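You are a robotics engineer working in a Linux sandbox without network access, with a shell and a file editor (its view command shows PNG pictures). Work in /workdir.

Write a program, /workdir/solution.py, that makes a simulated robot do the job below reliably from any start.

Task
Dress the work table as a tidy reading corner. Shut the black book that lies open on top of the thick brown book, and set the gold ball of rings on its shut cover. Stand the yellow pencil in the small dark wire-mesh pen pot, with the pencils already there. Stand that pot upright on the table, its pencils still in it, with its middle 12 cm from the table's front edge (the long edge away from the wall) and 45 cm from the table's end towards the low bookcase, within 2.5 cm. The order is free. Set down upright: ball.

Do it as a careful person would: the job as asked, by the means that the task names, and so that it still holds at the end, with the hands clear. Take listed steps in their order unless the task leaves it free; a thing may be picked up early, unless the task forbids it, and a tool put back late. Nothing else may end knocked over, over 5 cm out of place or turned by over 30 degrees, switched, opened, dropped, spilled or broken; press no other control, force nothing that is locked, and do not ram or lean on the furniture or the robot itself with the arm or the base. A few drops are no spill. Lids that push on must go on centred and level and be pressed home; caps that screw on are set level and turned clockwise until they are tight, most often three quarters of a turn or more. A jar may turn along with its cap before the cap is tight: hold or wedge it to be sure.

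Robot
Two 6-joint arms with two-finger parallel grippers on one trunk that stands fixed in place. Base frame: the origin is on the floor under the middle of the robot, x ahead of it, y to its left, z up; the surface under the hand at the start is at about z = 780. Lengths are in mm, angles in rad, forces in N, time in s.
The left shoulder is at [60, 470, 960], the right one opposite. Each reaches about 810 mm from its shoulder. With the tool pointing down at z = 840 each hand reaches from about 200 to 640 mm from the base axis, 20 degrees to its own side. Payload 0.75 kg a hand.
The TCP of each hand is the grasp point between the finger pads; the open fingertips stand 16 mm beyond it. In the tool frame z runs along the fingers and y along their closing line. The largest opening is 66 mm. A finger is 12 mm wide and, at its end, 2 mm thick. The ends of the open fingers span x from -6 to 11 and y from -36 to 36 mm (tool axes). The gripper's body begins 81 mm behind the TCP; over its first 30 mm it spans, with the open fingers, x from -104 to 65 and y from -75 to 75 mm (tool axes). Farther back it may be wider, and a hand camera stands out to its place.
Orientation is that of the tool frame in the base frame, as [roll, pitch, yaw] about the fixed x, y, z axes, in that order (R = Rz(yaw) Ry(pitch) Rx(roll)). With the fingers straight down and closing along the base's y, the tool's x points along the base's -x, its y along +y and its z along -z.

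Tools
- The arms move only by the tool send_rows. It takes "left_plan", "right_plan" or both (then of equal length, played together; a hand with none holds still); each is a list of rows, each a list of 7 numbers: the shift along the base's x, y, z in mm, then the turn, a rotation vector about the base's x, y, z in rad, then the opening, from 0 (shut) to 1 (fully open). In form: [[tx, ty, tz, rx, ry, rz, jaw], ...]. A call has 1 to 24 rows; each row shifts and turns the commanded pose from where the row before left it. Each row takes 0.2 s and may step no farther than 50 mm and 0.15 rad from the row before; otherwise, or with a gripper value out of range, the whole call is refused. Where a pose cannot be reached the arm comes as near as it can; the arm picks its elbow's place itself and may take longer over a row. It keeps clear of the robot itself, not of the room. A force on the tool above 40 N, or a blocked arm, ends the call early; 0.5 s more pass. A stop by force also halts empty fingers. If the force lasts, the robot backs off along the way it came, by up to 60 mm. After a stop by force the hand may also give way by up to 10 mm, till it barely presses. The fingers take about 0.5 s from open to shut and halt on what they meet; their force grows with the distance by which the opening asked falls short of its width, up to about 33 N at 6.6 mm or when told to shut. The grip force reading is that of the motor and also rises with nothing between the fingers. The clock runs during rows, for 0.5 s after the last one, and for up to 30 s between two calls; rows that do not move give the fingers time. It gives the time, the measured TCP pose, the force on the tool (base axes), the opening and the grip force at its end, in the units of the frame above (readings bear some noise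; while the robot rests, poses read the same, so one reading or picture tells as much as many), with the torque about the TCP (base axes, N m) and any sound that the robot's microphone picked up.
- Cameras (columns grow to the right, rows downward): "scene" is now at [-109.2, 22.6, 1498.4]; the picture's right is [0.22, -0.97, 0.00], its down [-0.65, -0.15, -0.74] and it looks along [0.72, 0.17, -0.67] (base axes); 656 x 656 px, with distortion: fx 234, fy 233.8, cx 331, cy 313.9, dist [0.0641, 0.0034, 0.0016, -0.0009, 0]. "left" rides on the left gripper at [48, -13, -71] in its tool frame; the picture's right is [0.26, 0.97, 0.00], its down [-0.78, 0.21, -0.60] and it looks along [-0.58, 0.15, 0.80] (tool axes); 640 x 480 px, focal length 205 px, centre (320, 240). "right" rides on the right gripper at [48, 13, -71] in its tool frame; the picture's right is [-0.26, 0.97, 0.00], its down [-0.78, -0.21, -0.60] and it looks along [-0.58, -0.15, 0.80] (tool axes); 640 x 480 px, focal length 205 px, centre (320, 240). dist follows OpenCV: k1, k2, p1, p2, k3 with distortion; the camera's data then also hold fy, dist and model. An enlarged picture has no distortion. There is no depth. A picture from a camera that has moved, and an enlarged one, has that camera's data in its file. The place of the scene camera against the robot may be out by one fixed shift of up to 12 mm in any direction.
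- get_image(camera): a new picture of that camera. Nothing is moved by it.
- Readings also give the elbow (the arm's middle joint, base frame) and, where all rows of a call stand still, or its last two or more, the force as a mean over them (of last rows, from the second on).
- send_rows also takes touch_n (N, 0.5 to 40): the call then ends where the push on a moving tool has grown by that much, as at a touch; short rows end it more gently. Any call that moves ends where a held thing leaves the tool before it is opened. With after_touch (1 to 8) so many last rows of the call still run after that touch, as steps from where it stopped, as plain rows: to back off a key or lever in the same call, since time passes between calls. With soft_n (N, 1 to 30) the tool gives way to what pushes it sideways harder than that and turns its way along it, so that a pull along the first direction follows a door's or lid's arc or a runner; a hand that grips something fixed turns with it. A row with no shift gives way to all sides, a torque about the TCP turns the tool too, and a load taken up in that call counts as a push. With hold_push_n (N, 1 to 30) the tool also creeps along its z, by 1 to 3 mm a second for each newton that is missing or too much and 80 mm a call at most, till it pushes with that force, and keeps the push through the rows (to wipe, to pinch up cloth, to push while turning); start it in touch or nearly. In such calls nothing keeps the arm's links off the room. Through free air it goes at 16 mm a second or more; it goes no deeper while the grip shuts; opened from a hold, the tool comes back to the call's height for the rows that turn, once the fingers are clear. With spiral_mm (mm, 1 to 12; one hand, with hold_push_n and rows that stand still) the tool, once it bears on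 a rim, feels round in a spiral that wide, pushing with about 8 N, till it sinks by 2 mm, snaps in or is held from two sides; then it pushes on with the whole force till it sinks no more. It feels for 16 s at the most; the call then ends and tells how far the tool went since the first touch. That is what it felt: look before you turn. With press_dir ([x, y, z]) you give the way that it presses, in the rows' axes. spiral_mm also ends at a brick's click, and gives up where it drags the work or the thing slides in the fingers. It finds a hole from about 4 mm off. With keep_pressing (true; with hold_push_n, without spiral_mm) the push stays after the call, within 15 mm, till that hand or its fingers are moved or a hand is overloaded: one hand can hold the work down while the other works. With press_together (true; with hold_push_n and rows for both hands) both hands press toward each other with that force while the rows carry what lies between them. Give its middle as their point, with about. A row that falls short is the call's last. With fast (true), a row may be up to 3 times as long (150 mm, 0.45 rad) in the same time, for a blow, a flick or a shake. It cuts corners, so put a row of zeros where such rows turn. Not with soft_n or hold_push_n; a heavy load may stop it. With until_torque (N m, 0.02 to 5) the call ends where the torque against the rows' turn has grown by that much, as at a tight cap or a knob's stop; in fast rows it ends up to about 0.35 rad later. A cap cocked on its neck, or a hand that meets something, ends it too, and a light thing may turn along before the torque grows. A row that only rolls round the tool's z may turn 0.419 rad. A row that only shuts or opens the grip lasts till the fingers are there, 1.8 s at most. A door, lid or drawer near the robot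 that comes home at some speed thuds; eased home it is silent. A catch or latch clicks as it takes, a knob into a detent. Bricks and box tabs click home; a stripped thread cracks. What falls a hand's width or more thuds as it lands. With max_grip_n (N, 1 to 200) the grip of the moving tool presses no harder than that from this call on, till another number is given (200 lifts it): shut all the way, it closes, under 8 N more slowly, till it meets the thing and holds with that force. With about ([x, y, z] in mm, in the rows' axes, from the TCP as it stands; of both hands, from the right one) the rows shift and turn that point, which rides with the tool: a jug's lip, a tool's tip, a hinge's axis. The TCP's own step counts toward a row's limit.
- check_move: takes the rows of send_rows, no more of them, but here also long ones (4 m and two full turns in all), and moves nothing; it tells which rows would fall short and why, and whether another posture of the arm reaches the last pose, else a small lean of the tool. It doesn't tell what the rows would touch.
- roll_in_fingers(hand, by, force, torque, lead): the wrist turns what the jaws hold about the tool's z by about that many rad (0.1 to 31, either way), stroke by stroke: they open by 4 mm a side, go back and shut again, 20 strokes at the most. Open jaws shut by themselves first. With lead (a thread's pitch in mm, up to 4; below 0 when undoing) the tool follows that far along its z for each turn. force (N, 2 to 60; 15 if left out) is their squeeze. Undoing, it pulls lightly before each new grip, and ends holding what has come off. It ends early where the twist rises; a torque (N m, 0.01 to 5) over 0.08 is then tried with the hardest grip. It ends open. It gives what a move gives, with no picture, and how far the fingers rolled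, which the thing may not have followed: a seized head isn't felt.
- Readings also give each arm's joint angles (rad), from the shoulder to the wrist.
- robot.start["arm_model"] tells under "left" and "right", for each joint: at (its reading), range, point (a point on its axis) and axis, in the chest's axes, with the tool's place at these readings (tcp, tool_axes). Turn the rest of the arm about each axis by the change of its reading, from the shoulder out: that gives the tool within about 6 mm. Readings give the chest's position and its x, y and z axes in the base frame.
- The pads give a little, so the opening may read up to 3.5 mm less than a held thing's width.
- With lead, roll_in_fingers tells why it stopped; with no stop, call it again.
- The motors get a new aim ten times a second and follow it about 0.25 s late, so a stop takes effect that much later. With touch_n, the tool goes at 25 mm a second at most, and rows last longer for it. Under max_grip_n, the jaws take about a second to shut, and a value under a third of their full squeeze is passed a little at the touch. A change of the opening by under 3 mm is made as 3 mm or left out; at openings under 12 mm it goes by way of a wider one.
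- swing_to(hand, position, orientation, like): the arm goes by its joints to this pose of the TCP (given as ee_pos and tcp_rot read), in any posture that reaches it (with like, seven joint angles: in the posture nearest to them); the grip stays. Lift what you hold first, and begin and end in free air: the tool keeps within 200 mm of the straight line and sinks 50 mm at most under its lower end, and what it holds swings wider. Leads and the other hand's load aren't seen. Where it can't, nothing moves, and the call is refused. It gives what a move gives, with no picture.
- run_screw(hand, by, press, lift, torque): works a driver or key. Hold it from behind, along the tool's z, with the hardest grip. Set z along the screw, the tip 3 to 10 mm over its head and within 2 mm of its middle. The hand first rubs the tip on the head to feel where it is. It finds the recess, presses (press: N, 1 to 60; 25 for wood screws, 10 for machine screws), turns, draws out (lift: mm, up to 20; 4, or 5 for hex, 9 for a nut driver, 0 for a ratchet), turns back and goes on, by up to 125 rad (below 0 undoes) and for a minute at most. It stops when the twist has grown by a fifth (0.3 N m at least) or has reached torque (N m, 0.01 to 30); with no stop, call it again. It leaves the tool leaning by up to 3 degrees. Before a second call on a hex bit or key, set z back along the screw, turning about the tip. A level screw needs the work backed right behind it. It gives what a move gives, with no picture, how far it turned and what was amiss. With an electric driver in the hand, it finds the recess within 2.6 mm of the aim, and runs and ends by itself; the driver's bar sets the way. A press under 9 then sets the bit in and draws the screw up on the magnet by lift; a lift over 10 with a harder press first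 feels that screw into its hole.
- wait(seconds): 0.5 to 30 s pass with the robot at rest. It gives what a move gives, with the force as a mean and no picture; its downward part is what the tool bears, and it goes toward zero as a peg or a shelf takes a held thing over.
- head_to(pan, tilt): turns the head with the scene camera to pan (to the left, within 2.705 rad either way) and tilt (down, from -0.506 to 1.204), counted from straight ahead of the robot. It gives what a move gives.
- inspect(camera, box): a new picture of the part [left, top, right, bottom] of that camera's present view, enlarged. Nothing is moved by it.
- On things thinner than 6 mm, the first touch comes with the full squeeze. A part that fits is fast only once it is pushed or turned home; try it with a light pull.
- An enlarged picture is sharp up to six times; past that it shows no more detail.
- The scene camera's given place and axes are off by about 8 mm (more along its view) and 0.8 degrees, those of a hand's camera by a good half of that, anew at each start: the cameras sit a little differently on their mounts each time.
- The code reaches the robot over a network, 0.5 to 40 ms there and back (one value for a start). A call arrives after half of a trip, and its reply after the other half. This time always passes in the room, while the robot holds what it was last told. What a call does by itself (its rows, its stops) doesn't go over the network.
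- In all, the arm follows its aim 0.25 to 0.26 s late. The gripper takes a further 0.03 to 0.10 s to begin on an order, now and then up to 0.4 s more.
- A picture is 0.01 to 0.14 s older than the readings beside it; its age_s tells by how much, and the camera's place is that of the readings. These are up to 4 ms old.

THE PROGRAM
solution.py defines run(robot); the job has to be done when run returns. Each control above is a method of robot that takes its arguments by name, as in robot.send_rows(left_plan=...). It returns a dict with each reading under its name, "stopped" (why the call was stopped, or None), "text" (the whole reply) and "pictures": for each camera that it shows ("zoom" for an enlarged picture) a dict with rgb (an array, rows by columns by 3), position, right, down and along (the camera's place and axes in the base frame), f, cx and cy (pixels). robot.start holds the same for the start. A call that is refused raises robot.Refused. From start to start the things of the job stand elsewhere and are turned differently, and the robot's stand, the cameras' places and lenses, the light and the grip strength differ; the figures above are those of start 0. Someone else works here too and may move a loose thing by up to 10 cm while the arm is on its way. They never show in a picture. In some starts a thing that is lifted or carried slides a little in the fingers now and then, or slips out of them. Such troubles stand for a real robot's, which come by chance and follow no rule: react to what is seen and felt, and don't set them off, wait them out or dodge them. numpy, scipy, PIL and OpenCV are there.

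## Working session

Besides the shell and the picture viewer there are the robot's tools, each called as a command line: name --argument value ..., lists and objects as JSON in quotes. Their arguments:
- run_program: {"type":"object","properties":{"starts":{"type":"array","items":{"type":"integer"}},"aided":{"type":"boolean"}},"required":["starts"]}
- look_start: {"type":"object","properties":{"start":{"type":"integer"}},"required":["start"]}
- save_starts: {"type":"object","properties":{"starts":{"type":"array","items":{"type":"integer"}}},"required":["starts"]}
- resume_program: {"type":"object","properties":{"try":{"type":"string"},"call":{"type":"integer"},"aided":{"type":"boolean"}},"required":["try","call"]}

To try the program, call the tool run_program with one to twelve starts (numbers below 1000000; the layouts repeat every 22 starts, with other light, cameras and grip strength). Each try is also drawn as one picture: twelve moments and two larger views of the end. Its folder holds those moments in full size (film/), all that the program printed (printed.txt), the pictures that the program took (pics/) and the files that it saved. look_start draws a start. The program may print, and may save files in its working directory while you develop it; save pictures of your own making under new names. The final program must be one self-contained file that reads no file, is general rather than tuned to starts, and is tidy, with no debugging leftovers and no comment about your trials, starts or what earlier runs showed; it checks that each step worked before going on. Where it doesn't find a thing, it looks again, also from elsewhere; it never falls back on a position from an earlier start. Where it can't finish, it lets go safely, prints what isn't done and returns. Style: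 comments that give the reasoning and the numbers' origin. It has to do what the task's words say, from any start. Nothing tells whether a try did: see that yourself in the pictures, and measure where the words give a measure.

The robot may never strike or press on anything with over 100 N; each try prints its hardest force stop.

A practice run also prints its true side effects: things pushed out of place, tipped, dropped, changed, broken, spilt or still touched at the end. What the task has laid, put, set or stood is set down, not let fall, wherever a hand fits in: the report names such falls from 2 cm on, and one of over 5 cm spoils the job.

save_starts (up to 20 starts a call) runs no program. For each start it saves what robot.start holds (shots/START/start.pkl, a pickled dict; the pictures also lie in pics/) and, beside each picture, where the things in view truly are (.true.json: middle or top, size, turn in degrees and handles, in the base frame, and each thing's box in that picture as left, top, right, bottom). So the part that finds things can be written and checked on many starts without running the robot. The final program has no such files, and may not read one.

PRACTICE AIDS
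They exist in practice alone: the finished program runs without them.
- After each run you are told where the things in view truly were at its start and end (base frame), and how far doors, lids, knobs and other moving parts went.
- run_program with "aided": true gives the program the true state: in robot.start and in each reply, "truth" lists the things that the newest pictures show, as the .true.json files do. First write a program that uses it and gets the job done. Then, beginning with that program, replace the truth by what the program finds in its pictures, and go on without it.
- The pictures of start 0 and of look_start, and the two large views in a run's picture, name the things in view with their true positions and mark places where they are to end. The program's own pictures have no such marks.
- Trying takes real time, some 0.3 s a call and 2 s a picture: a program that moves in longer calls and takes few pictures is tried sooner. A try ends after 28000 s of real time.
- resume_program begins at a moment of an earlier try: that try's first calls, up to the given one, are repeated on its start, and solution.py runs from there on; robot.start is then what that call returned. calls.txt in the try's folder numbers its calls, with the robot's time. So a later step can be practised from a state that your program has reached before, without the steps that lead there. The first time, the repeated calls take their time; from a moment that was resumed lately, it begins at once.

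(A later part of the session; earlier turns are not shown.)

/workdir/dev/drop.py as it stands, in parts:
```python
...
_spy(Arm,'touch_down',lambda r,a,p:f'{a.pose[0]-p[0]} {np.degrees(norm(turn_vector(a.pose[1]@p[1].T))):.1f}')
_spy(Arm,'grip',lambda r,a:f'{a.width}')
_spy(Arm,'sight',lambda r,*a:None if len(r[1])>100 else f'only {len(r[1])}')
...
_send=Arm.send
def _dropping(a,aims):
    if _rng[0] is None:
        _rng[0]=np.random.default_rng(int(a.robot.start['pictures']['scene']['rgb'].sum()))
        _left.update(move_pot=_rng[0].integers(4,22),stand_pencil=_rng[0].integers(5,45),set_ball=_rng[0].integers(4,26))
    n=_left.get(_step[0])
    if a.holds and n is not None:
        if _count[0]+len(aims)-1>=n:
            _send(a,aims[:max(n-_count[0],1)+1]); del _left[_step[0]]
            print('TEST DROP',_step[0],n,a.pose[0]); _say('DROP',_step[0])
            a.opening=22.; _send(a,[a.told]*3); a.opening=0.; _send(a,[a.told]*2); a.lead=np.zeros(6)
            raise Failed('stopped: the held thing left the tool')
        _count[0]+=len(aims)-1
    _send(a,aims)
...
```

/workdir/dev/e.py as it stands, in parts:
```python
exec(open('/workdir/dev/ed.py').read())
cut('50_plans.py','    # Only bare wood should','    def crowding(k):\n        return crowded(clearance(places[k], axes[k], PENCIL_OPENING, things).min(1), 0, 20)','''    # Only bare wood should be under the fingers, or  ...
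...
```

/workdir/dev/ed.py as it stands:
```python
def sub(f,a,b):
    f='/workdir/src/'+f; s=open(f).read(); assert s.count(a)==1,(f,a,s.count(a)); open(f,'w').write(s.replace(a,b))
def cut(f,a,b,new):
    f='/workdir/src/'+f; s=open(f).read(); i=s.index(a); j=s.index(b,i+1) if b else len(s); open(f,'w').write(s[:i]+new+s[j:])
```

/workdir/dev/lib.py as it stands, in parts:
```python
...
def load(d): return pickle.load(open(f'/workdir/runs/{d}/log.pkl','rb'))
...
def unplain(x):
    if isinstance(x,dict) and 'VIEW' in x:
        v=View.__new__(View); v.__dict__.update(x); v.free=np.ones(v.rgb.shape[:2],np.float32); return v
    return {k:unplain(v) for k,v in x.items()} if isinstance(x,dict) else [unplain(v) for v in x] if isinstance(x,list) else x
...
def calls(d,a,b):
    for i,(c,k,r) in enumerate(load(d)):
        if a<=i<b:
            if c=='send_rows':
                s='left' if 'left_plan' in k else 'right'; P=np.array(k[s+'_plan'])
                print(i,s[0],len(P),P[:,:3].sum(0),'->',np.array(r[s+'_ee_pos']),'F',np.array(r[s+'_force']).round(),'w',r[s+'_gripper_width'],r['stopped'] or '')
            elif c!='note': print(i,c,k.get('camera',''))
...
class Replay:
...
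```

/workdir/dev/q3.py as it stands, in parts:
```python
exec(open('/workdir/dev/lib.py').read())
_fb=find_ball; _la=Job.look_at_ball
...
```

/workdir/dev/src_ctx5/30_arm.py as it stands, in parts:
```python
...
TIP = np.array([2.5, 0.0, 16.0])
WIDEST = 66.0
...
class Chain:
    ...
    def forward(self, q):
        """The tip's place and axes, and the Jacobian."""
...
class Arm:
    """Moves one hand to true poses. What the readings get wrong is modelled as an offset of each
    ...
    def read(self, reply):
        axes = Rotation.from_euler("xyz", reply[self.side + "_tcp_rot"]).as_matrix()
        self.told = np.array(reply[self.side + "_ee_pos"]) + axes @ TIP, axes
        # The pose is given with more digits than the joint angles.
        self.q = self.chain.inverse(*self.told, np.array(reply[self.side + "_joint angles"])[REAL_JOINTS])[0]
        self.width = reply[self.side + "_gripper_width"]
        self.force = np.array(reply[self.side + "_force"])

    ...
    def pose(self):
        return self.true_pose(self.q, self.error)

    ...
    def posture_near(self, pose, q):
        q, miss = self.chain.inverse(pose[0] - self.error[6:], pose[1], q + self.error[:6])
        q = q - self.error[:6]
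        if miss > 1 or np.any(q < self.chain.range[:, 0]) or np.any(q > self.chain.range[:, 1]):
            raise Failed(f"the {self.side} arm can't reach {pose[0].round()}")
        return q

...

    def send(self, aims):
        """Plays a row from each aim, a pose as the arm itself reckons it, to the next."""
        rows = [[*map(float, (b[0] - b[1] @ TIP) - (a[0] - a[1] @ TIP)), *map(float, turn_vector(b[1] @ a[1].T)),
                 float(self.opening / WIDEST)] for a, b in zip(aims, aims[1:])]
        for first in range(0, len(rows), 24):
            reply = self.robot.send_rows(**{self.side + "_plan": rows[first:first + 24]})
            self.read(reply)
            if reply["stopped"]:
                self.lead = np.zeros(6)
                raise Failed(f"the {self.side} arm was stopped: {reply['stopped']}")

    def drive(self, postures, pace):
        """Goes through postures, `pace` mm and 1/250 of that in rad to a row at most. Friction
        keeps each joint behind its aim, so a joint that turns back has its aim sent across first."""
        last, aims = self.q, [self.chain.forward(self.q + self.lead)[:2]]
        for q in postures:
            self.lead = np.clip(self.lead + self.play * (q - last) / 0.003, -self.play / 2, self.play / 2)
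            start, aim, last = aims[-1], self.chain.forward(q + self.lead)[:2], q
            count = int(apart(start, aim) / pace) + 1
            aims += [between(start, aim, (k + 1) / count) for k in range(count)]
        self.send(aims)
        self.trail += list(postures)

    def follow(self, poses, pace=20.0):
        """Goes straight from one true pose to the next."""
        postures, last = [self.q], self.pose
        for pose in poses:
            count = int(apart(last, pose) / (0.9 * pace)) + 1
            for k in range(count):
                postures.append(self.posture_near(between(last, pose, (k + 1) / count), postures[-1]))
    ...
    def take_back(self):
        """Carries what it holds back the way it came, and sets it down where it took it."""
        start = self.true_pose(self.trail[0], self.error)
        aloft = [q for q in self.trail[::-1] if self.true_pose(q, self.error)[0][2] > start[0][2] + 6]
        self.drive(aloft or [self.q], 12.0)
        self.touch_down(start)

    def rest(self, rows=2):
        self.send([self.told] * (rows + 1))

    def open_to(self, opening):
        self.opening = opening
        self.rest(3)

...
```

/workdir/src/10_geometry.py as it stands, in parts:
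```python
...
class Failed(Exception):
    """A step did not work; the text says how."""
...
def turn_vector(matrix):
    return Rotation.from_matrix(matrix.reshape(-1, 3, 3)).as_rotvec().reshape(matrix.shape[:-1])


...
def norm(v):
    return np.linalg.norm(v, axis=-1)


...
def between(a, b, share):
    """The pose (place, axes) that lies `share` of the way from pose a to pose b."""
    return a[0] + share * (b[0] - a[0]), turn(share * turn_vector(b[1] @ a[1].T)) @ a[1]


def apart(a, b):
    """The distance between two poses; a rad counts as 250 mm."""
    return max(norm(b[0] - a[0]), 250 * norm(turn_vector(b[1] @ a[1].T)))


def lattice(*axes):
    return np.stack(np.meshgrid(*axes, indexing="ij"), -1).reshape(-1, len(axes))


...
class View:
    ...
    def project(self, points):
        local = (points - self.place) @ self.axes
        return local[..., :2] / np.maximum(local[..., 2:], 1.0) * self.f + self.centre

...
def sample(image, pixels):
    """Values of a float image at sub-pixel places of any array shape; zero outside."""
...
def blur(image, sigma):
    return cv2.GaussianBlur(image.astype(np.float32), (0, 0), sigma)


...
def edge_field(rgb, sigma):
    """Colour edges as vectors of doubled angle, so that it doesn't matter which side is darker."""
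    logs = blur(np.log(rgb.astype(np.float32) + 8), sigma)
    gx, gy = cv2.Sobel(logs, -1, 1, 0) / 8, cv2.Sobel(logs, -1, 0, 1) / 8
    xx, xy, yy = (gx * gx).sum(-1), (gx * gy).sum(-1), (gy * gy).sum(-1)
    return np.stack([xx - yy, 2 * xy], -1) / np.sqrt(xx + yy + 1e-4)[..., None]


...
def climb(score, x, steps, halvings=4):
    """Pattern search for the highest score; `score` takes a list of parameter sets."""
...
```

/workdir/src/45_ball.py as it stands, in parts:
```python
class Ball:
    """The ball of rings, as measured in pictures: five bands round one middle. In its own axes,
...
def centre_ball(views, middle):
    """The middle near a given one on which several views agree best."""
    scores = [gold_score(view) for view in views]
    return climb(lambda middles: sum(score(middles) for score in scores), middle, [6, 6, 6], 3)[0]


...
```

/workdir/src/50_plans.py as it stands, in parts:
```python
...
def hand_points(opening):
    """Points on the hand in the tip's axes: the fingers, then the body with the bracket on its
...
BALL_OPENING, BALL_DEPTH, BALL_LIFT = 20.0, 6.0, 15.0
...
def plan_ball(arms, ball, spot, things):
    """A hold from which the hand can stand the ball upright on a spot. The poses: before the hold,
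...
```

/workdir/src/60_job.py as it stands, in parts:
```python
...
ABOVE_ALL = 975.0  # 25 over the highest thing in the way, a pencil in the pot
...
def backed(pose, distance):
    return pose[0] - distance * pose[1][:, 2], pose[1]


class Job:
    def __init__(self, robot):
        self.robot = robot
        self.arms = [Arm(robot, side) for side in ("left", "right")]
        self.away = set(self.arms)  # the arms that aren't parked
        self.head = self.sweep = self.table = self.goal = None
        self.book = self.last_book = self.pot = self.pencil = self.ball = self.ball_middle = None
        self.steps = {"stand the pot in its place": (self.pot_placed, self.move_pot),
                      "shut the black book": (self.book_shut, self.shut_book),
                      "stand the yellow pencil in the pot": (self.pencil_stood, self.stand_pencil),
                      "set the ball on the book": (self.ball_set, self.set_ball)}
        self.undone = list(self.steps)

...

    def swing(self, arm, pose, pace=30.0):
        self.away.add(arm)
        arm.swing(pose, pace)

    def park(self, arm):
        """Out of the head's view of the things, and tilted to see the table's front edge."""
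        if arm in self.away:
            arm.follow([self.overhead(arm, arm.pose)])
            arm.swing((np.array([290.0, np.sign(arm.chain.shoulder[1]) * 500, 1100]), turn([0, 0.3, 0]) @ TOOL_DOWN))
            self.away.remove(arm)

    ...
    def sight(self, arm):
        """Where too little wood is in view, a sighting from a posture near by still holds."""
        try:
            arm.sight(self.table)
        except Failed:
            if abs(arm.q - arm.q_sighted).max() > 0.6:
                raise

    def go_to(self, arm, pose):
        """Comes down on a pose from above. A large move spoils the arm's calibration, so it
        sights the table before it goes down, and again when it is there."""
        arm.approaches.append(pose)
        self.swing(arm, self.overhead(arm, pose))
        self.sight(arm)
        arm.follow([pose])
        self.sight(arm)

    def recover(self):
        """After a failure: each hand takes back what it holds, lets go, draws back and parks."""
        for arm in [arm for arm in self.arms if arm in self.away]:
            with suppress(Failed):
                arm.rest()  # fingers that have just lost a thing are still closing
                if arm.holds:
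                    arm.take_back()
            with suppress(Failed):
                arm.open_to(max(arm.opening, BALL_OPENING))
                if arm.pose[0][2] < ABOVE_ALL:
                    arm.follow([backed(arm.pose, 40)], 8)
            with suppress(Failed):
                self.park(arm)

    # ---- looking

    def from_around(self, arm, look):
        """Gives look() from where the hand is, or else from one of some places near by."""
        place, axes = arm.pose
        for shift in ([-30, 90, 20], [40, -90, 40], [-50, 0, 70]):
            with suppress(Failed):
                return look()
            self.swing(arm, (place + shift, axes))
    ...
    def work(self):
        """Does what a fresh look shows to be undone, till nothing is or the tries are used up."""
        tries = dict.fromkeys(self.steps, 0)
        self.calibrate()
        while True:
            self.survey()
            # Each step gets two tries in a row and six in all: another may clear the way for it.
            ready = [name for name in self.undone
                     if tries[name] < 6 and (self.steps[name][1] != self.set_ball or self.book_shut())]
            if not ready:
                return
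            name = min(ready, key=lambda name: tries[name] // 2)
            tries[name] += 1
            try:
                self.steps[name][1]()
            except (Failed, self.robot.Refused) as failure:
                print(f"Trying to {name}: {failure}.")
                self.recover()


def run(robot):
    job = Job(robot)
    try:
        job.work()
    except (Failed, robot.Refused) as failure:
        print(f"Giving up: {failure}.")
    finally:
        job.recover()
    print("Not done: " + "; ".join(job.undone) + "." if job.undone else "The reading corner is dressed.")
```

```bash
cd /workdir && cat > dev/q4.py <<'E'
exec(open('/workdir/dev/lib.py').read())
def sym_score(view,middle):
    scale=view.f/((middle-view.place)@view.axes[:,2])
    f=edge_field(view.rgb,max(0.5*scale,1)); f/=norm(f)[...,None]+0.05; f=blur(f,2.0*scale)
    off=lattice(np.arange(-50,51,2.5),np.arange(0,51,2.5)); off=off[(norm(off)<50)&(norm(off)>25)]*scale
    def score(ms):
        p=view.project(ms)[:,None]
        return (sample(f,p+off)*sample(f,p-off)).sum(-1).mean(1)
    return score
r=Replay('026_start113'); arms=[Arm(r,'left'),Arm(r,'right')]
_off=off_robot
for f in sorted(glob.glob('/workdir/dev/look_*.pkl')):
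    for k,R in enumerate(unplain(pickle.load(open(f,'rb')))):
        views,m0,true=R['views'],R['spot'],R['res'][0]
        S=[sym_score(v,m0) for v in views]; sc=lambda ms:sum(s(ms) for s in S)
        T=m0+lattice(*[np.arange(-28,29,4.)]*2,np.arange(-24,9,4.))
        m,v=climb(sc,T[sc(T).argmax()],[2,2,2],2)
        txt=''
        if k==0:
            b=Ball(*R['res'][:3])
            for off_robot in (lambda p:0*p[...,0]+999,_off):
                p=plan_ball(arms,b,np.array([480,-120,839.]),[]); P=np.array([q+hand_points(20)@a.T for q,a in p.poses[:3]])
                txt+=f' | {p.x} {p.cost:.1f} gap {_off(P).min():.0f}'
        print(f[-7:-4],len(views),'spot',m0-true,'gold',centre_ball(views,m0)-true,'sym',m-true,txt)
E
python dev/q4.py; grep plan_ball runs/02[35]_start1{12,37,59,15}/dev.txt 2>/dev/null
```

```text
110 2 spot [ 0.8 -0.6 -0.3] gold [ 2.3 -0.6 -1.1] sym [-3.7 -0.1  6.2]  | [ 1.   4.7  0.  -1.   0. ] 1.5 gap 117 | [ 1.   4.7  0.  -1.   0. ] 1.5 gap 117
110 2 spot [-0.3  0.2  0. ] gold [ 4.9  1.7 -8.2] sym [ 8.7 -1.3 -8.5] 
112 2 spot [-10.1   5.2  16.5] gold [-2.6  0.7  4.5] sym [-4.6  0.2  4. ]  | [ 1.   3.3  0.2 -1.  -0.4] 4.9 gap 14 | [ 1.   3.1  0.2 -1.  -0.4] 5.1 gap 23
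113 2 spot [ 1.  -0.4 -1.2] gold [4.  0.4 6.3] sym [-0.  -0.4  4.3]  | [ 1.   4.7  0.   1.  -1.2] 2.7 gap 116 | [ 1.   4.7  0.   1.  -1.2] 2.7 gap 116
113 2 spot [ 1.2 -0.4 -0.3] gold [ 1.9 -1.2 -3.3] sym [ 1.2 -1.9 -0.3] 
119 2 spot [ 0.1  0.1 -1.5] gold [ 0.1  0.1 -0.8] sym [-3.9  1.6  4.5]  | [1.  4.7 0.  1.  0.4] 2.3 gap 36 | [1.  4.7 0.  1.  0.4] 2.3 gap 36
119 2 spot [0.  1.7 0.2] gold [ 3.   0.2 -3.5] sym [0.  1.2 2.2] 
122 2 spot [ 0.2 -0.  -0.7] gold [ 2.4 -2.3 -0.7] sym [-1.8  1.5  5.8]  | [ 1.   4.7  0.   1.  -1.2] 2.9 gap 126 | [ 1.   4.7  0.   1.  -1.2] 2.9 gap 126
122 2 spot [-0.8  0.1 -1.7] gold [-0.   0.1  0.5] sym [-0.8 -0.4 -2.7] 
124 2 spot [0.2 0.3 0.1] gold [-0.5 -0.4  3.8] sym [-1.3  0.3  3.1]  | [ 1.   4.7  0.  -1.  -1.6] 3.1 gap 148 | [ 1.   4.7  0.  -1.  -1.6] 3.1 gap 148
124 2 spot [-3.2  0.1  0. ] gold [-0.9 -0.6 -3. ] sym [-1.2  2.1  2. ] 
126 2 spot [ 0.5  1.3 -0.7] gold [-1.   1.3  3.8] sym [-3.5  1.8  4.3]  | [ 1.   4.7  0.   1.  -0.8] 2.7 gap 164 | [ 1.   4.7  0.   1.  -0.8] 2.7 gap 164
126 2 spot [-1.  -0.3  0.6] gold [-1.  -0.3  2.8] sym [-1.   0.2  2.1] 
129 2 spot [-12.3   7.   12.7] gold [-1.8  1.   2.2] sym [-3.8  1.5  1.7]  | [ 1.   4.7 -0.2  1.  -1.2] 3.6 gap 56 | [ 1.   4.7 -0.2  1.  -1.2] 3.6 gap 56
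129 2 spot [-0.   0.1  0.3] gold [ 3.  -0.7 -2.7] sym [ 11.   -0.9 -10.2] 
137 2 spot [ 0.8  0.1 -1.5] gold [0.1 0.1 1.5] sym [-1.7  0.1  1.5]  | [ 1.   4.7 -0.2  1.   0. ] 2.3 gap 28 | [ 1.   4.7 -0.4  1.   0. ] 2.4 gap 35
159 2 spot [ 0.2 -1.  -1.8] gold [ 0.2 -1.   1.2] sym [-5.8  1.5  8.2]  | [ 1.   4.7 -0.2  1.   0. ] 2.2 gap 29 | [ 1.   4.7 -0.4  1.   0. ] 2.4 gap 35
runs/023_start112/dev.txt:165 plan_ball right [1.0, 3.27, 0.2, -1.0, -0.4] 4.9
runs/025_start137/dev.txt:172 plan_ball right [1.0, 4.71, -0.2, 1.0, 0.0] 2.2
runs/025_start159/dev.txt:176 plan_ball right [1.0, 4.71, -0.2, 1.0, 0.0] 2.2
runs/023_start115/dev.txt:165 plan_ball right [1.0, 4.71, 0.4, -1.0, 0.0] 3.2
```

```bash
cd /workdir && python - <<'E'
exec(open('/workdir/dev/ed.py').read())
sub('60_job.py','''        arm.follow([pose])
        self.sight(arm)
''','''        arm.follow([pose])
        self.sight(arm)
        # Friction and a fresh sighting account for up to 2 cm.
        if norm(arm.pose[0] - pose[0]) > 35:
            raise Failed(f"the {arm.side} hand didn't get to {pose[0].round()}")
''')
E
sed -i "s|^_spy(Arm,'grip'|_spy(Job,'go_to',lambda r,j,a,p:f'{norm(a.pose[0]-p[0]):.0f}')\n_spy(Arm,'grip'|" dev/full.py dev/drop.py; ./mk drop
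```

```text
ok 2116 lines
```

run_program --starts '[113,119,124,137]'

```text
start 113: the program ran to its end; ended at 113 s after 84 calls; force stops 0; side effects: none; picture: runs/027_start113/film.png
truly, at the start (base frame, mm): pencil middle [565.0, 171.0, 784.0], turned 30.0 degrees; pen pot middle [530.0, 50.0, 829.0], turned -90.0 degrees; cover of marsh and meadowsweet middle [611.0, -151.0, 834.0], turned to 185.0 degrees (shut 0.0, open 185.0); ring ball ornament middle [316.0, -203.0, 828.0], turned -52.0 degrees; book middle [478.0, -146.0, 825.0], turned 88.0 degrees; middle swivel ring middle [316.0, -203.0, 828.0], turned to -0.0 degrees (shut 0.0, open 360.0); outer swivel ring middle [316.0, -203.0, 828.0], turned to -0.0 degrees (shut 0.0, open 360.0); inner swivel ring middle [316.0, -203.0, 828.0], turned to -0.0 degrees (shut 0.0, open 360.0); pages of marsh and meadowsweet middle [480.0, -146.0, 833.0], turned to -0.0 degrees (shut 0.0, open 180.0); cover of the far side of the moor middle [474.0, -150.0, 819.0], turned to -0.0 degrees (shut 0.0, open 185.0); pages of the far side of the moor middle [468.0, -150.0, 809.0], turned to -0.0 degrees (shut 0.0, open 180.0); book middle [470.0, -150.0, 790.0], turned -90.0 degrees; pencil middle [520.0, 34.0, 857.0], turned -91.0 degrees; pencil middle [533.0, 33.0, 856.0], turned -99.0 degrees; loan card middle [530.0, -360.0, 781.0], turned -96.0 degrees
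truly, at the end (base frame, mm): pencil middle [565.0, 171.0, 784.0], turned 30.0 degrees; pen pot middle [518.0, 61.0, 829.0], turned -83.0 degrees; cover of marsh and meadowsweet middle [611.0, -151.0, 834.0], turned to 185.0 degrees (shut 0.0, open 185.0); ring ball ornament middle [316.0, -203.0, 828.0], turned -52.0 degrees; book middle [478.0, -146.0, 825.0], turned 88.0 degrees; spray bottle trigger middle [543.0, -759.0, 1005.0], turned to -0.0 degrees (shut 0.0, open 20.0); spray bottle middle [530.0, -725.0, 915.0], turned 110.0 degrees; sponge middle [520.0, -575.0, 796.0]; middle swivel ring middle [316.0, -203.0, 828.0], turned to -0.0 degrees (shut 0.0, open 360.0); outer swivel ring middle [316.0, -203.0, 828.0], turned to -0.0 degrees (shut 0.0, open 360.0); inner swivel ring middle [316.0, -203.0, 828.0], turned to -0.0 degrees (shut 0.0, open 360.0); loan card middle [530.0, -360.0, 781.0], turned -96.0 degrees; rubber stamp middle [605.0, -465.0, 819.0], turned -78.0 degrees
truly, parts that move: cover of marsh and meadowsweet turns from 0 (shut) to 185 (open) degrees: 185 at the start, 185 to 185 on the way, 185 at the end; middle swivel ring turns from 0 (shut) to 360 (open) degrees: -0 at the start, -0 to -0 on the way, -0 at the end; outer swivel ring turns from 0 (shut) to 360 (open) degrees: -0 at the start, -0 to -0 on the way, -0 at the end; inner swivel ring turns from 0 (shut) to 360 (open) degrees: -0 at the start, -0 to -0 on the way, -0 at the end; pages of marsh and meadowsweet turns from 0 (shut) to 180 (open) degrees: -0 at the start, -0 to -0 on the way, -0 at the end; cover of the far side of the moor turns from 0 (shut) to 185 (open) degrees: -0 at the start, -0 to -0 on the way, -0 at the end; pages of the far side of the moor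 turns from 0 (shut) to 180 (open) degrees: -0 at the start, -0 to -0 on the way, -0 at the end; embosser lever turns from 0 (shut) to 34 (open) degrees: -0 at the start, -0 to -0 on the way, -0 at the end
TEST DROP move_pot 14 [514.4  97.6 872.1]
Trying to stand the pot in its place: stopped: the held thing left the tool.
Giving up: row 1 steps farther than a row can; nothing moved.
Not done: stand the pot in its place; shut the black book; stand the yellow pencil in the pot; set the ball on the book.

start 119: the program ran to its end; ended at 483 s after 330 calls; force stops 0; side effects: none; picture: runs/027_start119/film.png
truly, at the start (base frame, mm): pencil middle [587.0, 212.0, 784.0], turned -36.0 degrees; pen pot middle [580.0, 100.0, 829.0], turned -90.0 degrees; cover of marsh and meadowsweet middle [398.0, -101.0, 855.0], turned to 166.8 degrees (shut 0.0, open 185.0); ring ball ornament middle [341.0, -237.0, 829.0], turned 73.0 degrees; book middle [529.0, -101.0, 825.0], turned -90.0 degrees; work table top top [666.0, -50.0, 780.0], turned -90.0 degrees; middle swivel ring middle [341.0, -237.0, 829.0], turned to -0.0 degrees (shut 0.0, open 360.0); inner swivel ring middle [341.0, -237.0, 829.0], turned to -0.0 degrees (shut 0.0, open 360.0); outer swivel ring middle [341.0, -237.0, 829.0], turned to -0.0 degrees (shut 0.0, open 360.0); pages of marsh and meadowsweet middle [527.0, -101.0, 833.0], turned to -0.0 degrees (shut 0.0, open 180.0); cover of the far side of the moor middle [524.0, -100.0, 819.0], turned to -0.0 degrees (shut 0.0, open 185.0); pages of the far side of the moor middle [518.0, -100.0, 809.0], turned to -0.0 degrees (shut 0.0, open 180.0); book middle [520.0, -100.0, 790.0], turned -90.0 degrees; pencil middle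 [570.0, 84.0, 857.0], turned -91.0 degrees; pencil middle [583.0, 83.0, 856.0], turned -99.0 degrees
truly, at the end (base frame, mm): pencil middle [351.0, 196.0, 870.0], turned -178.0 degrees; pen pot middle [378.0, 198.0, 829.0], turned -68.0 degrees; cover of marsh and meadowsweet middle [534.0, -94.0, 837.0], turned to -0.0 degrees (shut 0.0, open 185.0); ring ball ornament middle [530.0, -98.0, 887.0], turned 37.0 degrees; book middle [530.0, -94.0, 825.0], turned -92.0 degrees; spray bottle trigger middle [592.0, -710.0, 1005.0], turned to -0.0 degrees (shut 0.0, open 20.0); spray bottle middle [580.0, -675.0, 915.0], turned 110.0 degrees; pencil middle [375.0, 181.0, 856.0], turned -83.0 degrees; pencil middle [383.0, 183.0, 856.0], turned -84.0 degrees; sponge middle [570.0, -525.0, 796.0]
truly, parts that move: cover of marsh and meadowsweet turns from 0 (shut) to 185 (open) degrees: 166.8 at the start, -0 to 166.8 on the way, -0 at the end; middle swivel ring turns from 0 (shut) to 360 (open) degrees: -0 at the start, -0.3 to 5 on the way, 5 at the end; inner swivel ring turns from 0 (shut) to 360 (open) degrees: -0 at the start, -13.6 to -0 on the way, -13.6 at the end; outer swivel ring turns from 0 (shut) to 360 (open) degrees: -0 at the start, -0.8 to 41.6 on the way, 41.6 at the end; pages of marsh and meadowsweet turns from 0 (shut) to 180 (open) degrees: -0 at the start, -0 to -0 on the way, -0 at the end; cover of the far side of the moor turns from 0 (shut) to 185 (open) degrees: -0 at the start, -0 to -0 on the way, -0 at the end; pages of the far side of the moor turns from 0 (shut) to 180 (open) degrees: -0 at the start, -0 to -0 on the way, -0 at the end; spray bottle trigger turns from 0 (shut) to 20 (open) degrees: -0 at the start, -0 to -0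 on the way, -0 at the end
TEST DROP move_pot 13 [576.9 155.1 873.3]
Trying to stand the pot in its place: stopped: the held thing left the tool.
TEST DROP stand_pencil 36 [479.  235.6 982.6]
Trying to stand the yellow pencil in the pot: stopped: the held thing left the tool.
TEST DROP set_ball 9 [ 285.  -235.4  892.3]
Trying to set the ball on the book: stopped: the held thing left the tool.
The reading corner is dressed.

start 124: the program ran to its end; ended at 467 s after 333 calls; force stops 0; side effects: none; picture: runs/027_start124/film.png
truly, at the start (base frame, mm): pencil middle [546.0, 173.0, 784.0], turned -39.0 degrees; pen pot middle [530.0, 50.0, 829.0], turned -90.0 degrees; cover of marsh and meadowsweet middle [347.0, -152.0, 834.0], turned to 185.0 degrees (shut 0.0, open 185.0); ring ball ornament middle [326.0, -316.0, 828.0], turned -26.0 degrees; book middle [479.0, -151.0, 825.0], turned -90.0 degrees; work table top top [616.0, -100.0, 780.0], turned -90.0 degrees; outer swivel ring middle [326.0, -316.0, 828.0], turned to -0.0 degrees (shut 0.0, open 360.0); middle swivel ring middle [326.0, -316.0, 828.0], turned to -0.0 degrees (shut 0.0, open 360.0); inner swivel ring middle [326.0, -316.0, 828.0], turned to -0.0 degrees (shut 0.0, open 360.0); pages of marsh and meadowsweet middle [477.0, -151.0, 833.0], turned to -0.0 degrees (shut 0.0, open 180.0); cover of the far side of the moor middle [474.0, -150.0, 819.0], turned to -0.0 degrees (shut 0.0, open 185.0); pages of the far side of the moor middle [468.0, -150.0, 809.0], turned to -0.0 degrees (shut 0.0, open 180.0); book middle [470.0, -150.0, 790.0], turned -90.0 degrees; pencil middle [520.0, 34.0, 857.0], turned -91.0 degrees; pencil middle [533.0, 33.0, 856.0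], turned -99.0 degrees
truly, at the end (base frame, mm): pencil middle [316.0, 166.0, 856.0], turned -107.0 degrees; pen pot middle [322.0, 148.0, 829.0], turned -84.0 degrees; cover of marsh and meadowsweet middle [491.0, -166.0, 837.0], turned to -0.0 degrees (shut 0.0, open 185.0); ring ball ornament middle [485.0, -166.0, 887.0], turned 19.0 degrees; book middle [488.0, -166.0, 825.0], turned -87.0 degrees; work table top top [616.0, -100.0, 780.0], turned -90.0 degrees; spray bottle trigger middle [542.0, -760.0, 1005.0], turned to -0.0 degrees (shut 0.0, open 20.0); sponge middle [520.0, -575.0, 796.0]; spray bottle middle [530.0, -725.0, 915.0], turned 110.0 degrees; loan card middle [530.0, -360.0, 781.0], turned -96.0 degrees; pencil middle [341.0, 156.0, 857.0], turned -13.0 degrees; rubber stamp middle [605.0, -465.0, 819.0], turned -78.0 degrees; outer swivel ring middle [485.0, -166.0, 887.0], turned to 0.0 degrees (shut 0.0, open 360.0); middle swivel ring middle [485.0, -166.0, 887.0], turned to 0.0 degrees (shut 0.0, open 360.0); inner swivel ring middle [485.0, -166.0, 887.0], turned to 0.0 degrees (shut 0.0, open 360.0)
truly, parts that move: cover of marsh and meadowsweet turns from 0 (shut) to 185 (open) degrees: 185 at the start, -0 to 185 on the way, -0 at the end; outer swivel ring turns from 0 (shut) to 360 (open) degrees: -0 at the start, -0 to -0 on the way, 0 at the end; middle swivel ring turns from 0 (shut) to 360 (open) degrees: -0 at the start, -0 to -0 on the way, 0 at the end; inner swivel ring turns from 0 (shut) to 360 (open) degrees: -0 at the start, -0 to -0 on the way, 0 at the end; pages of marsh and meadowsweet turns from 0 (shut) to 180 (open) degrees: -0 at the start, -0 to -0 on the way, -0 at the end; cover of the far side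 of the moor turns from 0 (shut) to 185 (open) degrees: -0 at the start, -0 to -0 on the way, -0 at the end; pages of the far side of the moor turns from 0 (shut) to 180 (open) degrees: -0 at the start, -0 to -0 on the way, -0 at the end; lamp shade turns from 0 (shut) to 55 (open) degrees: -0 at the start, -0 to -0 on the way, -0 at the end
TEST DROP move_pot 21 [443.2 135.4 886.7]
Trying to stand the pot in its place: stopped: the held thing left the tool.
TEST DROP stand_pencil 24 [532.9 180.4 968.9]
Trying to stand the yellow pencil in the pot: stopped: the held thing left the tool.
TEST DROP set_ball 21 [ 367.1 -291.1  935.4]
Trying to set the ball on the book: stopped: the held thing left the tool.
The reading corner is dressed.

start 137: the program ran to its end; ended at 506 s after 336 calls; force stops 0; side effects: none; picture: runs/027_start137/film.png
truly, at the start (base frame, mm): pencil middle [537.0, 259.0, 786.0], turned 55.0 degrees; pen pot middle [530.0, 100.0, 829.0], turned -90.0 degrees; cover of marsh and meadowsweet middle [348.0, -101.0, 852.0], turned to 169.5 degrees (shut 0.0, open 185.0); ring ball ornament middle [277.0, -237.0, 829.0], turned 129.0 degrees; book middle [479.0, -101.0, 825.0], turned -90.0 degrees; work table top top [616.0, -50.0, 780.0], turned -90.0 degrees; middle swivel ring middle [277.0, -237.0, 829.0], turned to 0.0 degrees (shut 0.0, open 360.0); outer swivel ring middle [277.0, -237.0, 829.0], turned to 0.4 degrees (shut 0.0, open 360.0); inner swivel ring middle [277.0, -237.0, 829.0], turned to 0.4 degrees (shut 0.0, open 360.0); pages of marsh and meadowsweet middle [477.0, -101.0, 833.0], turned to -0.0 degrees (shut 0.0, open 180.0); cover of the far side of the moor middle [474.0, -100.0, 819.0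], turned to -0.0 degrees (shut 0.0, open 185.0); pages of the far side of the moor middle [468.0, -100.0, 809.0], turned to -0.0 degrees (shut 0.0, open 180.0); book middle [470.0, -100.0, 790.0], turned -90.0 degrees; pencil middle [520.0, 84.0, 857.0], turned -91.0 degrees; pencil middle [533.0, 83.0, 856.0], turned -99.0 degrees; loan card middle [530.0, -310.0, 781.0], turned -96.0 degrees
truly, at the end (base frame, mm): pencil middle [292.0, 185.0, 869.0], turned -135.0 degrees; pen pot middle [321.0, 196.0, 829.0], turned -90.0 degrees; cover of marsh and meadowsweet middle [483.0, -94.0, 837.0], turned to -0.0 degrees (shut 0.0, open 185.0); ring ball ornament middle [480.0, -93.0, 887.0], turned 127.0 degrees; book middle [480.0, -94.0, 825.0], turned -92.0 degrees; work table top top [616.0, -50.0, 780.0], turned -90.0 degrees; spray bottle trigger middle [542.0, -710.0, 1005.0], turned to -0.0 degrees (shut 0.0, open 20.0); spray bottle middle [530.0, -675.0, 915.0], turned 110.0 degrees; sponge middle [520.0, -525.0, 796.0]; pencil middle [319.0, 180.0, 856.0], turned -90.0 degrees; pencil middle [329.0, 179.0, 857.0], turned -93.0 degrees
truly, parts that move: cover of marsh and meadowsweet turns from 0 (shut) to 185 (open) degrees: 169.5 at the start, -0 to 169.5 on the way, -0 at the end; middle swivel ring turns from 0 (shut) to 360 (open) degrees: 0 at the start, -0.1 to 0 on the way, -0.1 at the end; outer swivel ring turns from 0 (shut) to 360 (open) degrees: 0.4 at the start, 0.2 to 0.4 on the way, 0.2 at the end; inner swivel ring turns from 0 (shut) to 360 (open) degrees: 0.4 at the start, 0.2 to 0.4 on the way, 0.2 at the end; pages of marsh and meadowsweet turns from 0 (shut) to 180 (open) degrees: -0 at the start, -0 to -0 on the way, -0 at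 the end; cover of the far side of the moor turns from 0 (shut) to 185 (open) degrees: -0 at the start, -0 to -0 on the way, -0 at the end; pages of the far side of the moor turns from 0 (shut) to 180 (open) degrees: -0 at the start, -0 to -0 on the way, -0 at the end; spray bottle trigger turns from 0 (shut) to 20 (open) degrees: -0 at the start, -0 to -0 on the way, -0 at the end
TEST DROP move_pot 14 [505.8 145.3 876.9]
Trying to stand the pot in its place: stopped: the held thing left the tool.
TEST DROP stand_pencil 23 [554.9 284.6 784.6]
Trying to stand the yellow pencil in the pot: stopped: the held thing left the tool.
TEST DROP set_ball 19 [ 264.4 -252.   937.5]
Trying to set the ball on the book: stopped: the held thing left the tool.
The reading corner is dressed.
```

```bash
cd /workdir && cat runs/027_start113/dev.txt | cut -c1-140; grep -h go_to runs/027_*/dev.txt | awk '{printf $3" "}'; echo; python - <<'E'
exec(open('/workdir/dev/lib.py').read())
calls('027_start113',64,85)
E
```

```text
51 survey pot [207.6 -96.2] pencil [542.1 180.8 784. ] book [ 523.3 -139.3] [178.6 185.1] ball [ 296.  -196.   828.5]
51 plan_pot left [1.31, -0.4, 1.0, 0.0] 0.5
58 go_to 7
63 pot_near [0.9 0.6 0. ] 0.50
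64 grip 3.8
68 DROP move_pot
80 touch_down [ 2.5 -2.3 10.2] 1.1
7 1 10 2 3 6 3 6 11 4 3 6 3 3 1 11 2 3 4 3 1 3 
64 l 8 [ 7.3 -2.6 42.2] -> [544.4  88.5 881.6] F [ 4. -4. -4.] w 3.8 
65 l 1 [-4.6  3.7 -0.3] -> [542.4  90.7 882.3] F [ 20. -18.  -3.] w 3.8 
66 l 1 [ 0.9 -2.4  6. ] -> [543.4  90.1 888.1] F [ 21. -17.  -3.] w 3.8 
67 l 1 [-10.3   3.5  -0.1] -> [533.4  92.7 889. ] F [ 19. -16.  -3.] w 3.8 
68 l 2 [0. 0. 0.] -> [532.6  92.7 890.2] F [ 13. -11.  -4.] w 21.8 
69 l 1 [0. 0. 0.] -> [532.4  92.8 890.4] F [ 18. -14.  -0.] w 3.2 
70 l 2 [0. 0. 0.] -> [532.3  92.8 890.5] F [ 18. -16.  -0.] w 3.2 
71 l 7 [  7.6  -1.3 -23.7] -> [542.1  90.6 892.7] F [ 4. -2.  4.] w 3.2 
72 l 9 [ -1.3  -1.8 -23.8] -> [545.1  88.2 889.7] F [-12.  12.  14.] w 2.9 
73 l 8 [ -3.9   0.7 -20.2] -> [546.6  86.8 889.6] F [-1.  2. 27.] w 3.2 
74 l 2 [0. 0. 0.] -> [546.9  86.6 889.5] F [-2.  2. 24.] w 3.2 
75 l 24 [ 1.6  1.2 19.1] -> [545.8  87.1 888.4] F [-4.  4. 13.] w 3.2 
76 l 7 [ -5.5   3.  -30.2] -> [545.9  87.1 885.5] F [-7.  7. 24.] w 3.2 
77 l 7 [ -5.    1.7 -16.6] -> [545.1  87.1 880.8] F [-9. 10. 29.] w 2.9 
78 l 5 [ -4.2   2.1 -12.1] -> [544.2  87.2 879.7] F [-1.  2. 37.] w 2.9 
79 l 1 [10.1 -6.  34.9] -> [544.   87.1 879.9] F [-7.  7. 20.] w 2.9 
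80 l 3 [0. 0. 0.] -> [535.8  90.4 848.3] F [-0. -0.  6.] w 19.8 
81 l 7 [-15.9   2.4  42.9] -> [518.7  95.6 863.5] F [ 18. -16.  -4.] w 19.8 
82 l 9 [  1.7  -3.4 120.4] -> [ 522.1   89.3 1002.9] F [-19.  18.  -8.] w 19.8 
83 l 20 [-201.1  403.7  122.1] -> [ 325.2  492.  1129.5] F [13.  0.  6.] w 19.8 
```

```bash
cd /workdir && python - <<'E'
exec(open('/workdir/dev/ed.py').read())
sub('30_arm.py','''    def send(self, aims):
        """Plays a row from each aim, a pose as the arm itself reckons it, to the next."""
        rows = [[*map(float, (b[0] - b[1] @ TIP) - (a[0] - a[1] @ TIP)), *map(float, turn_vector(b[1] @ a[1].T)),
                 float(self.opening / WIDEST)] for a, b in zip(aims, aims[1:])]
''','''    def send(self, aims, pace=30.0):
        """Plays rows from each aim, a pose as the arm itself reckons it, to the next: `pace` mm
        and 1/250 of that in rad to a row at most."""
        poses = subdivided(aims, pace)
        rows = [[*map(float, (b[0] - b[1] @ TIP) - (a[0] - a[1] @ TIP)), *map(float, turn_vector(b[1] @ a[1].T)),
                 float(self.opening / WIDEST)] for a, b in zip(poses, poses[1:])]
''')
cut('30_arm.py','    def drive(self, postures, pace):','    def swing(','''    def drive(self, postures, pace):
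        """Goes through postures. Friction keeps each joint behind its aim, so a joint that turns
        back has its aim sent across first."""
        aims = [self.chain.forward(self.q + self.lead)[:2]]
        for last, q in zip([self.q, *postures], postures):
            self.lead = np.clip(self.lead + self.play * (q - last) / 0.003, -self.play / 2, self.play / 2)
            aims.append(self.chain.forward(q + self.lead)[:2])
        self.send(aims, pace)
        self.trail += list(postures)

    def follow(self, poses, pace=20.0):
        """Goes straight from one true pose to the next."""
        postures = [self.q]
        for pose in subdivided([self.pose, *poses], 0.9 * pace)[1:]:
            postures.append(self.posture_near(pose, postures[-1]))
        self.drive(postures[1:], pace)

''')
sub('10_geometry.py','''def lattice(*axes):
''','''def subdivided(poses, step):
    """The same path, with poses put in so that none is over `step` apart from the next."""
    path = list(poses[:1])
    for a, b in zip(poses, poses[1:]):
        count = int(apart(a, b) / step) + 1
        path += [between(a, b, (k + 1) / count) for k in range(count)]
    return path


def lattice(*axes):
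''')
cut('60_job.py','''        for arm in [arm for arm in self.arms if arm in self.away]:
''','    # ---- looking','''        for arm in [arm for arm in self.arms if arm in self.away]:
            with suppress(*self.failures):
                arm.rest()  # fingers that have just lost a thing are still closing
                if arm.holds:
                    arm.take_back()
            with suppress(*self.failures):
                arm.open_to(max(arm.opening, BALL_OPENING))
                if arm.pose[0][2] < ABOVE_ALL:
                    arm.follow([backed(arm.pose, 40)], 8)
            with suppress(*self.failures):
                self.park(arm)

''')
sub('60_job.py','''        self.robot = robot
        self.arms''','''        self.robot, self.failures = robot, (Failed, robot.Refused)
        self.arms''')
sub('60_job.py','except (Failed, self.robot.Refused) as failure','except self.failures as failure')
sub('60_job.py','except (Failed, robot.Refused) as failure','except job.failures as failure')
s=open('/workdir/dev/drop.py').read()
s=s.replace("def _dropping(a,aims):\n","def _dropping(a,aims,pace=30.):\n    aims=subdivided(aims,pace)\n")
open('/workdir/dev/drop.py','w').write(s)
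E
./mk drop; cat > dev/q4.py <<'E'
exec(open('/workdir/dev/lib.py').read())
class Chk(Replay):
    worst=0
    def __getattr__(s,n):
        f=Replay.__getattr__(s,n)
        def g(**k):
            r=f(**k); k0=s.L[s.i][1]
            if n=='send_rows':
                a,b=[np.array(list(x.values())[0]) for x in (k,k0)]
                if a.shape!=b.shape: print('rows differ',s.i,a.shape,b.shape,abs(a.sum(0)-b.sum(0))[:6].max())
                else: Chk.worst=max(Chk.worst,abs(a-b).max())
            return r
        return g
try: run(Chk('025_start124'))
except End as e: print('end',e)
print(Chk.worst)
E
python dev/q4.py
```

```text
ok 2123 lines
rows differ 220 (2, 7) (3, 7) 0.0
rows differ 221 (3, 7) (1, 7) 0.0
rows differ 222 (1, 7) (18, 7) 336.9288706698957
end 223 send_rows
2.2737367544323206e-13
```

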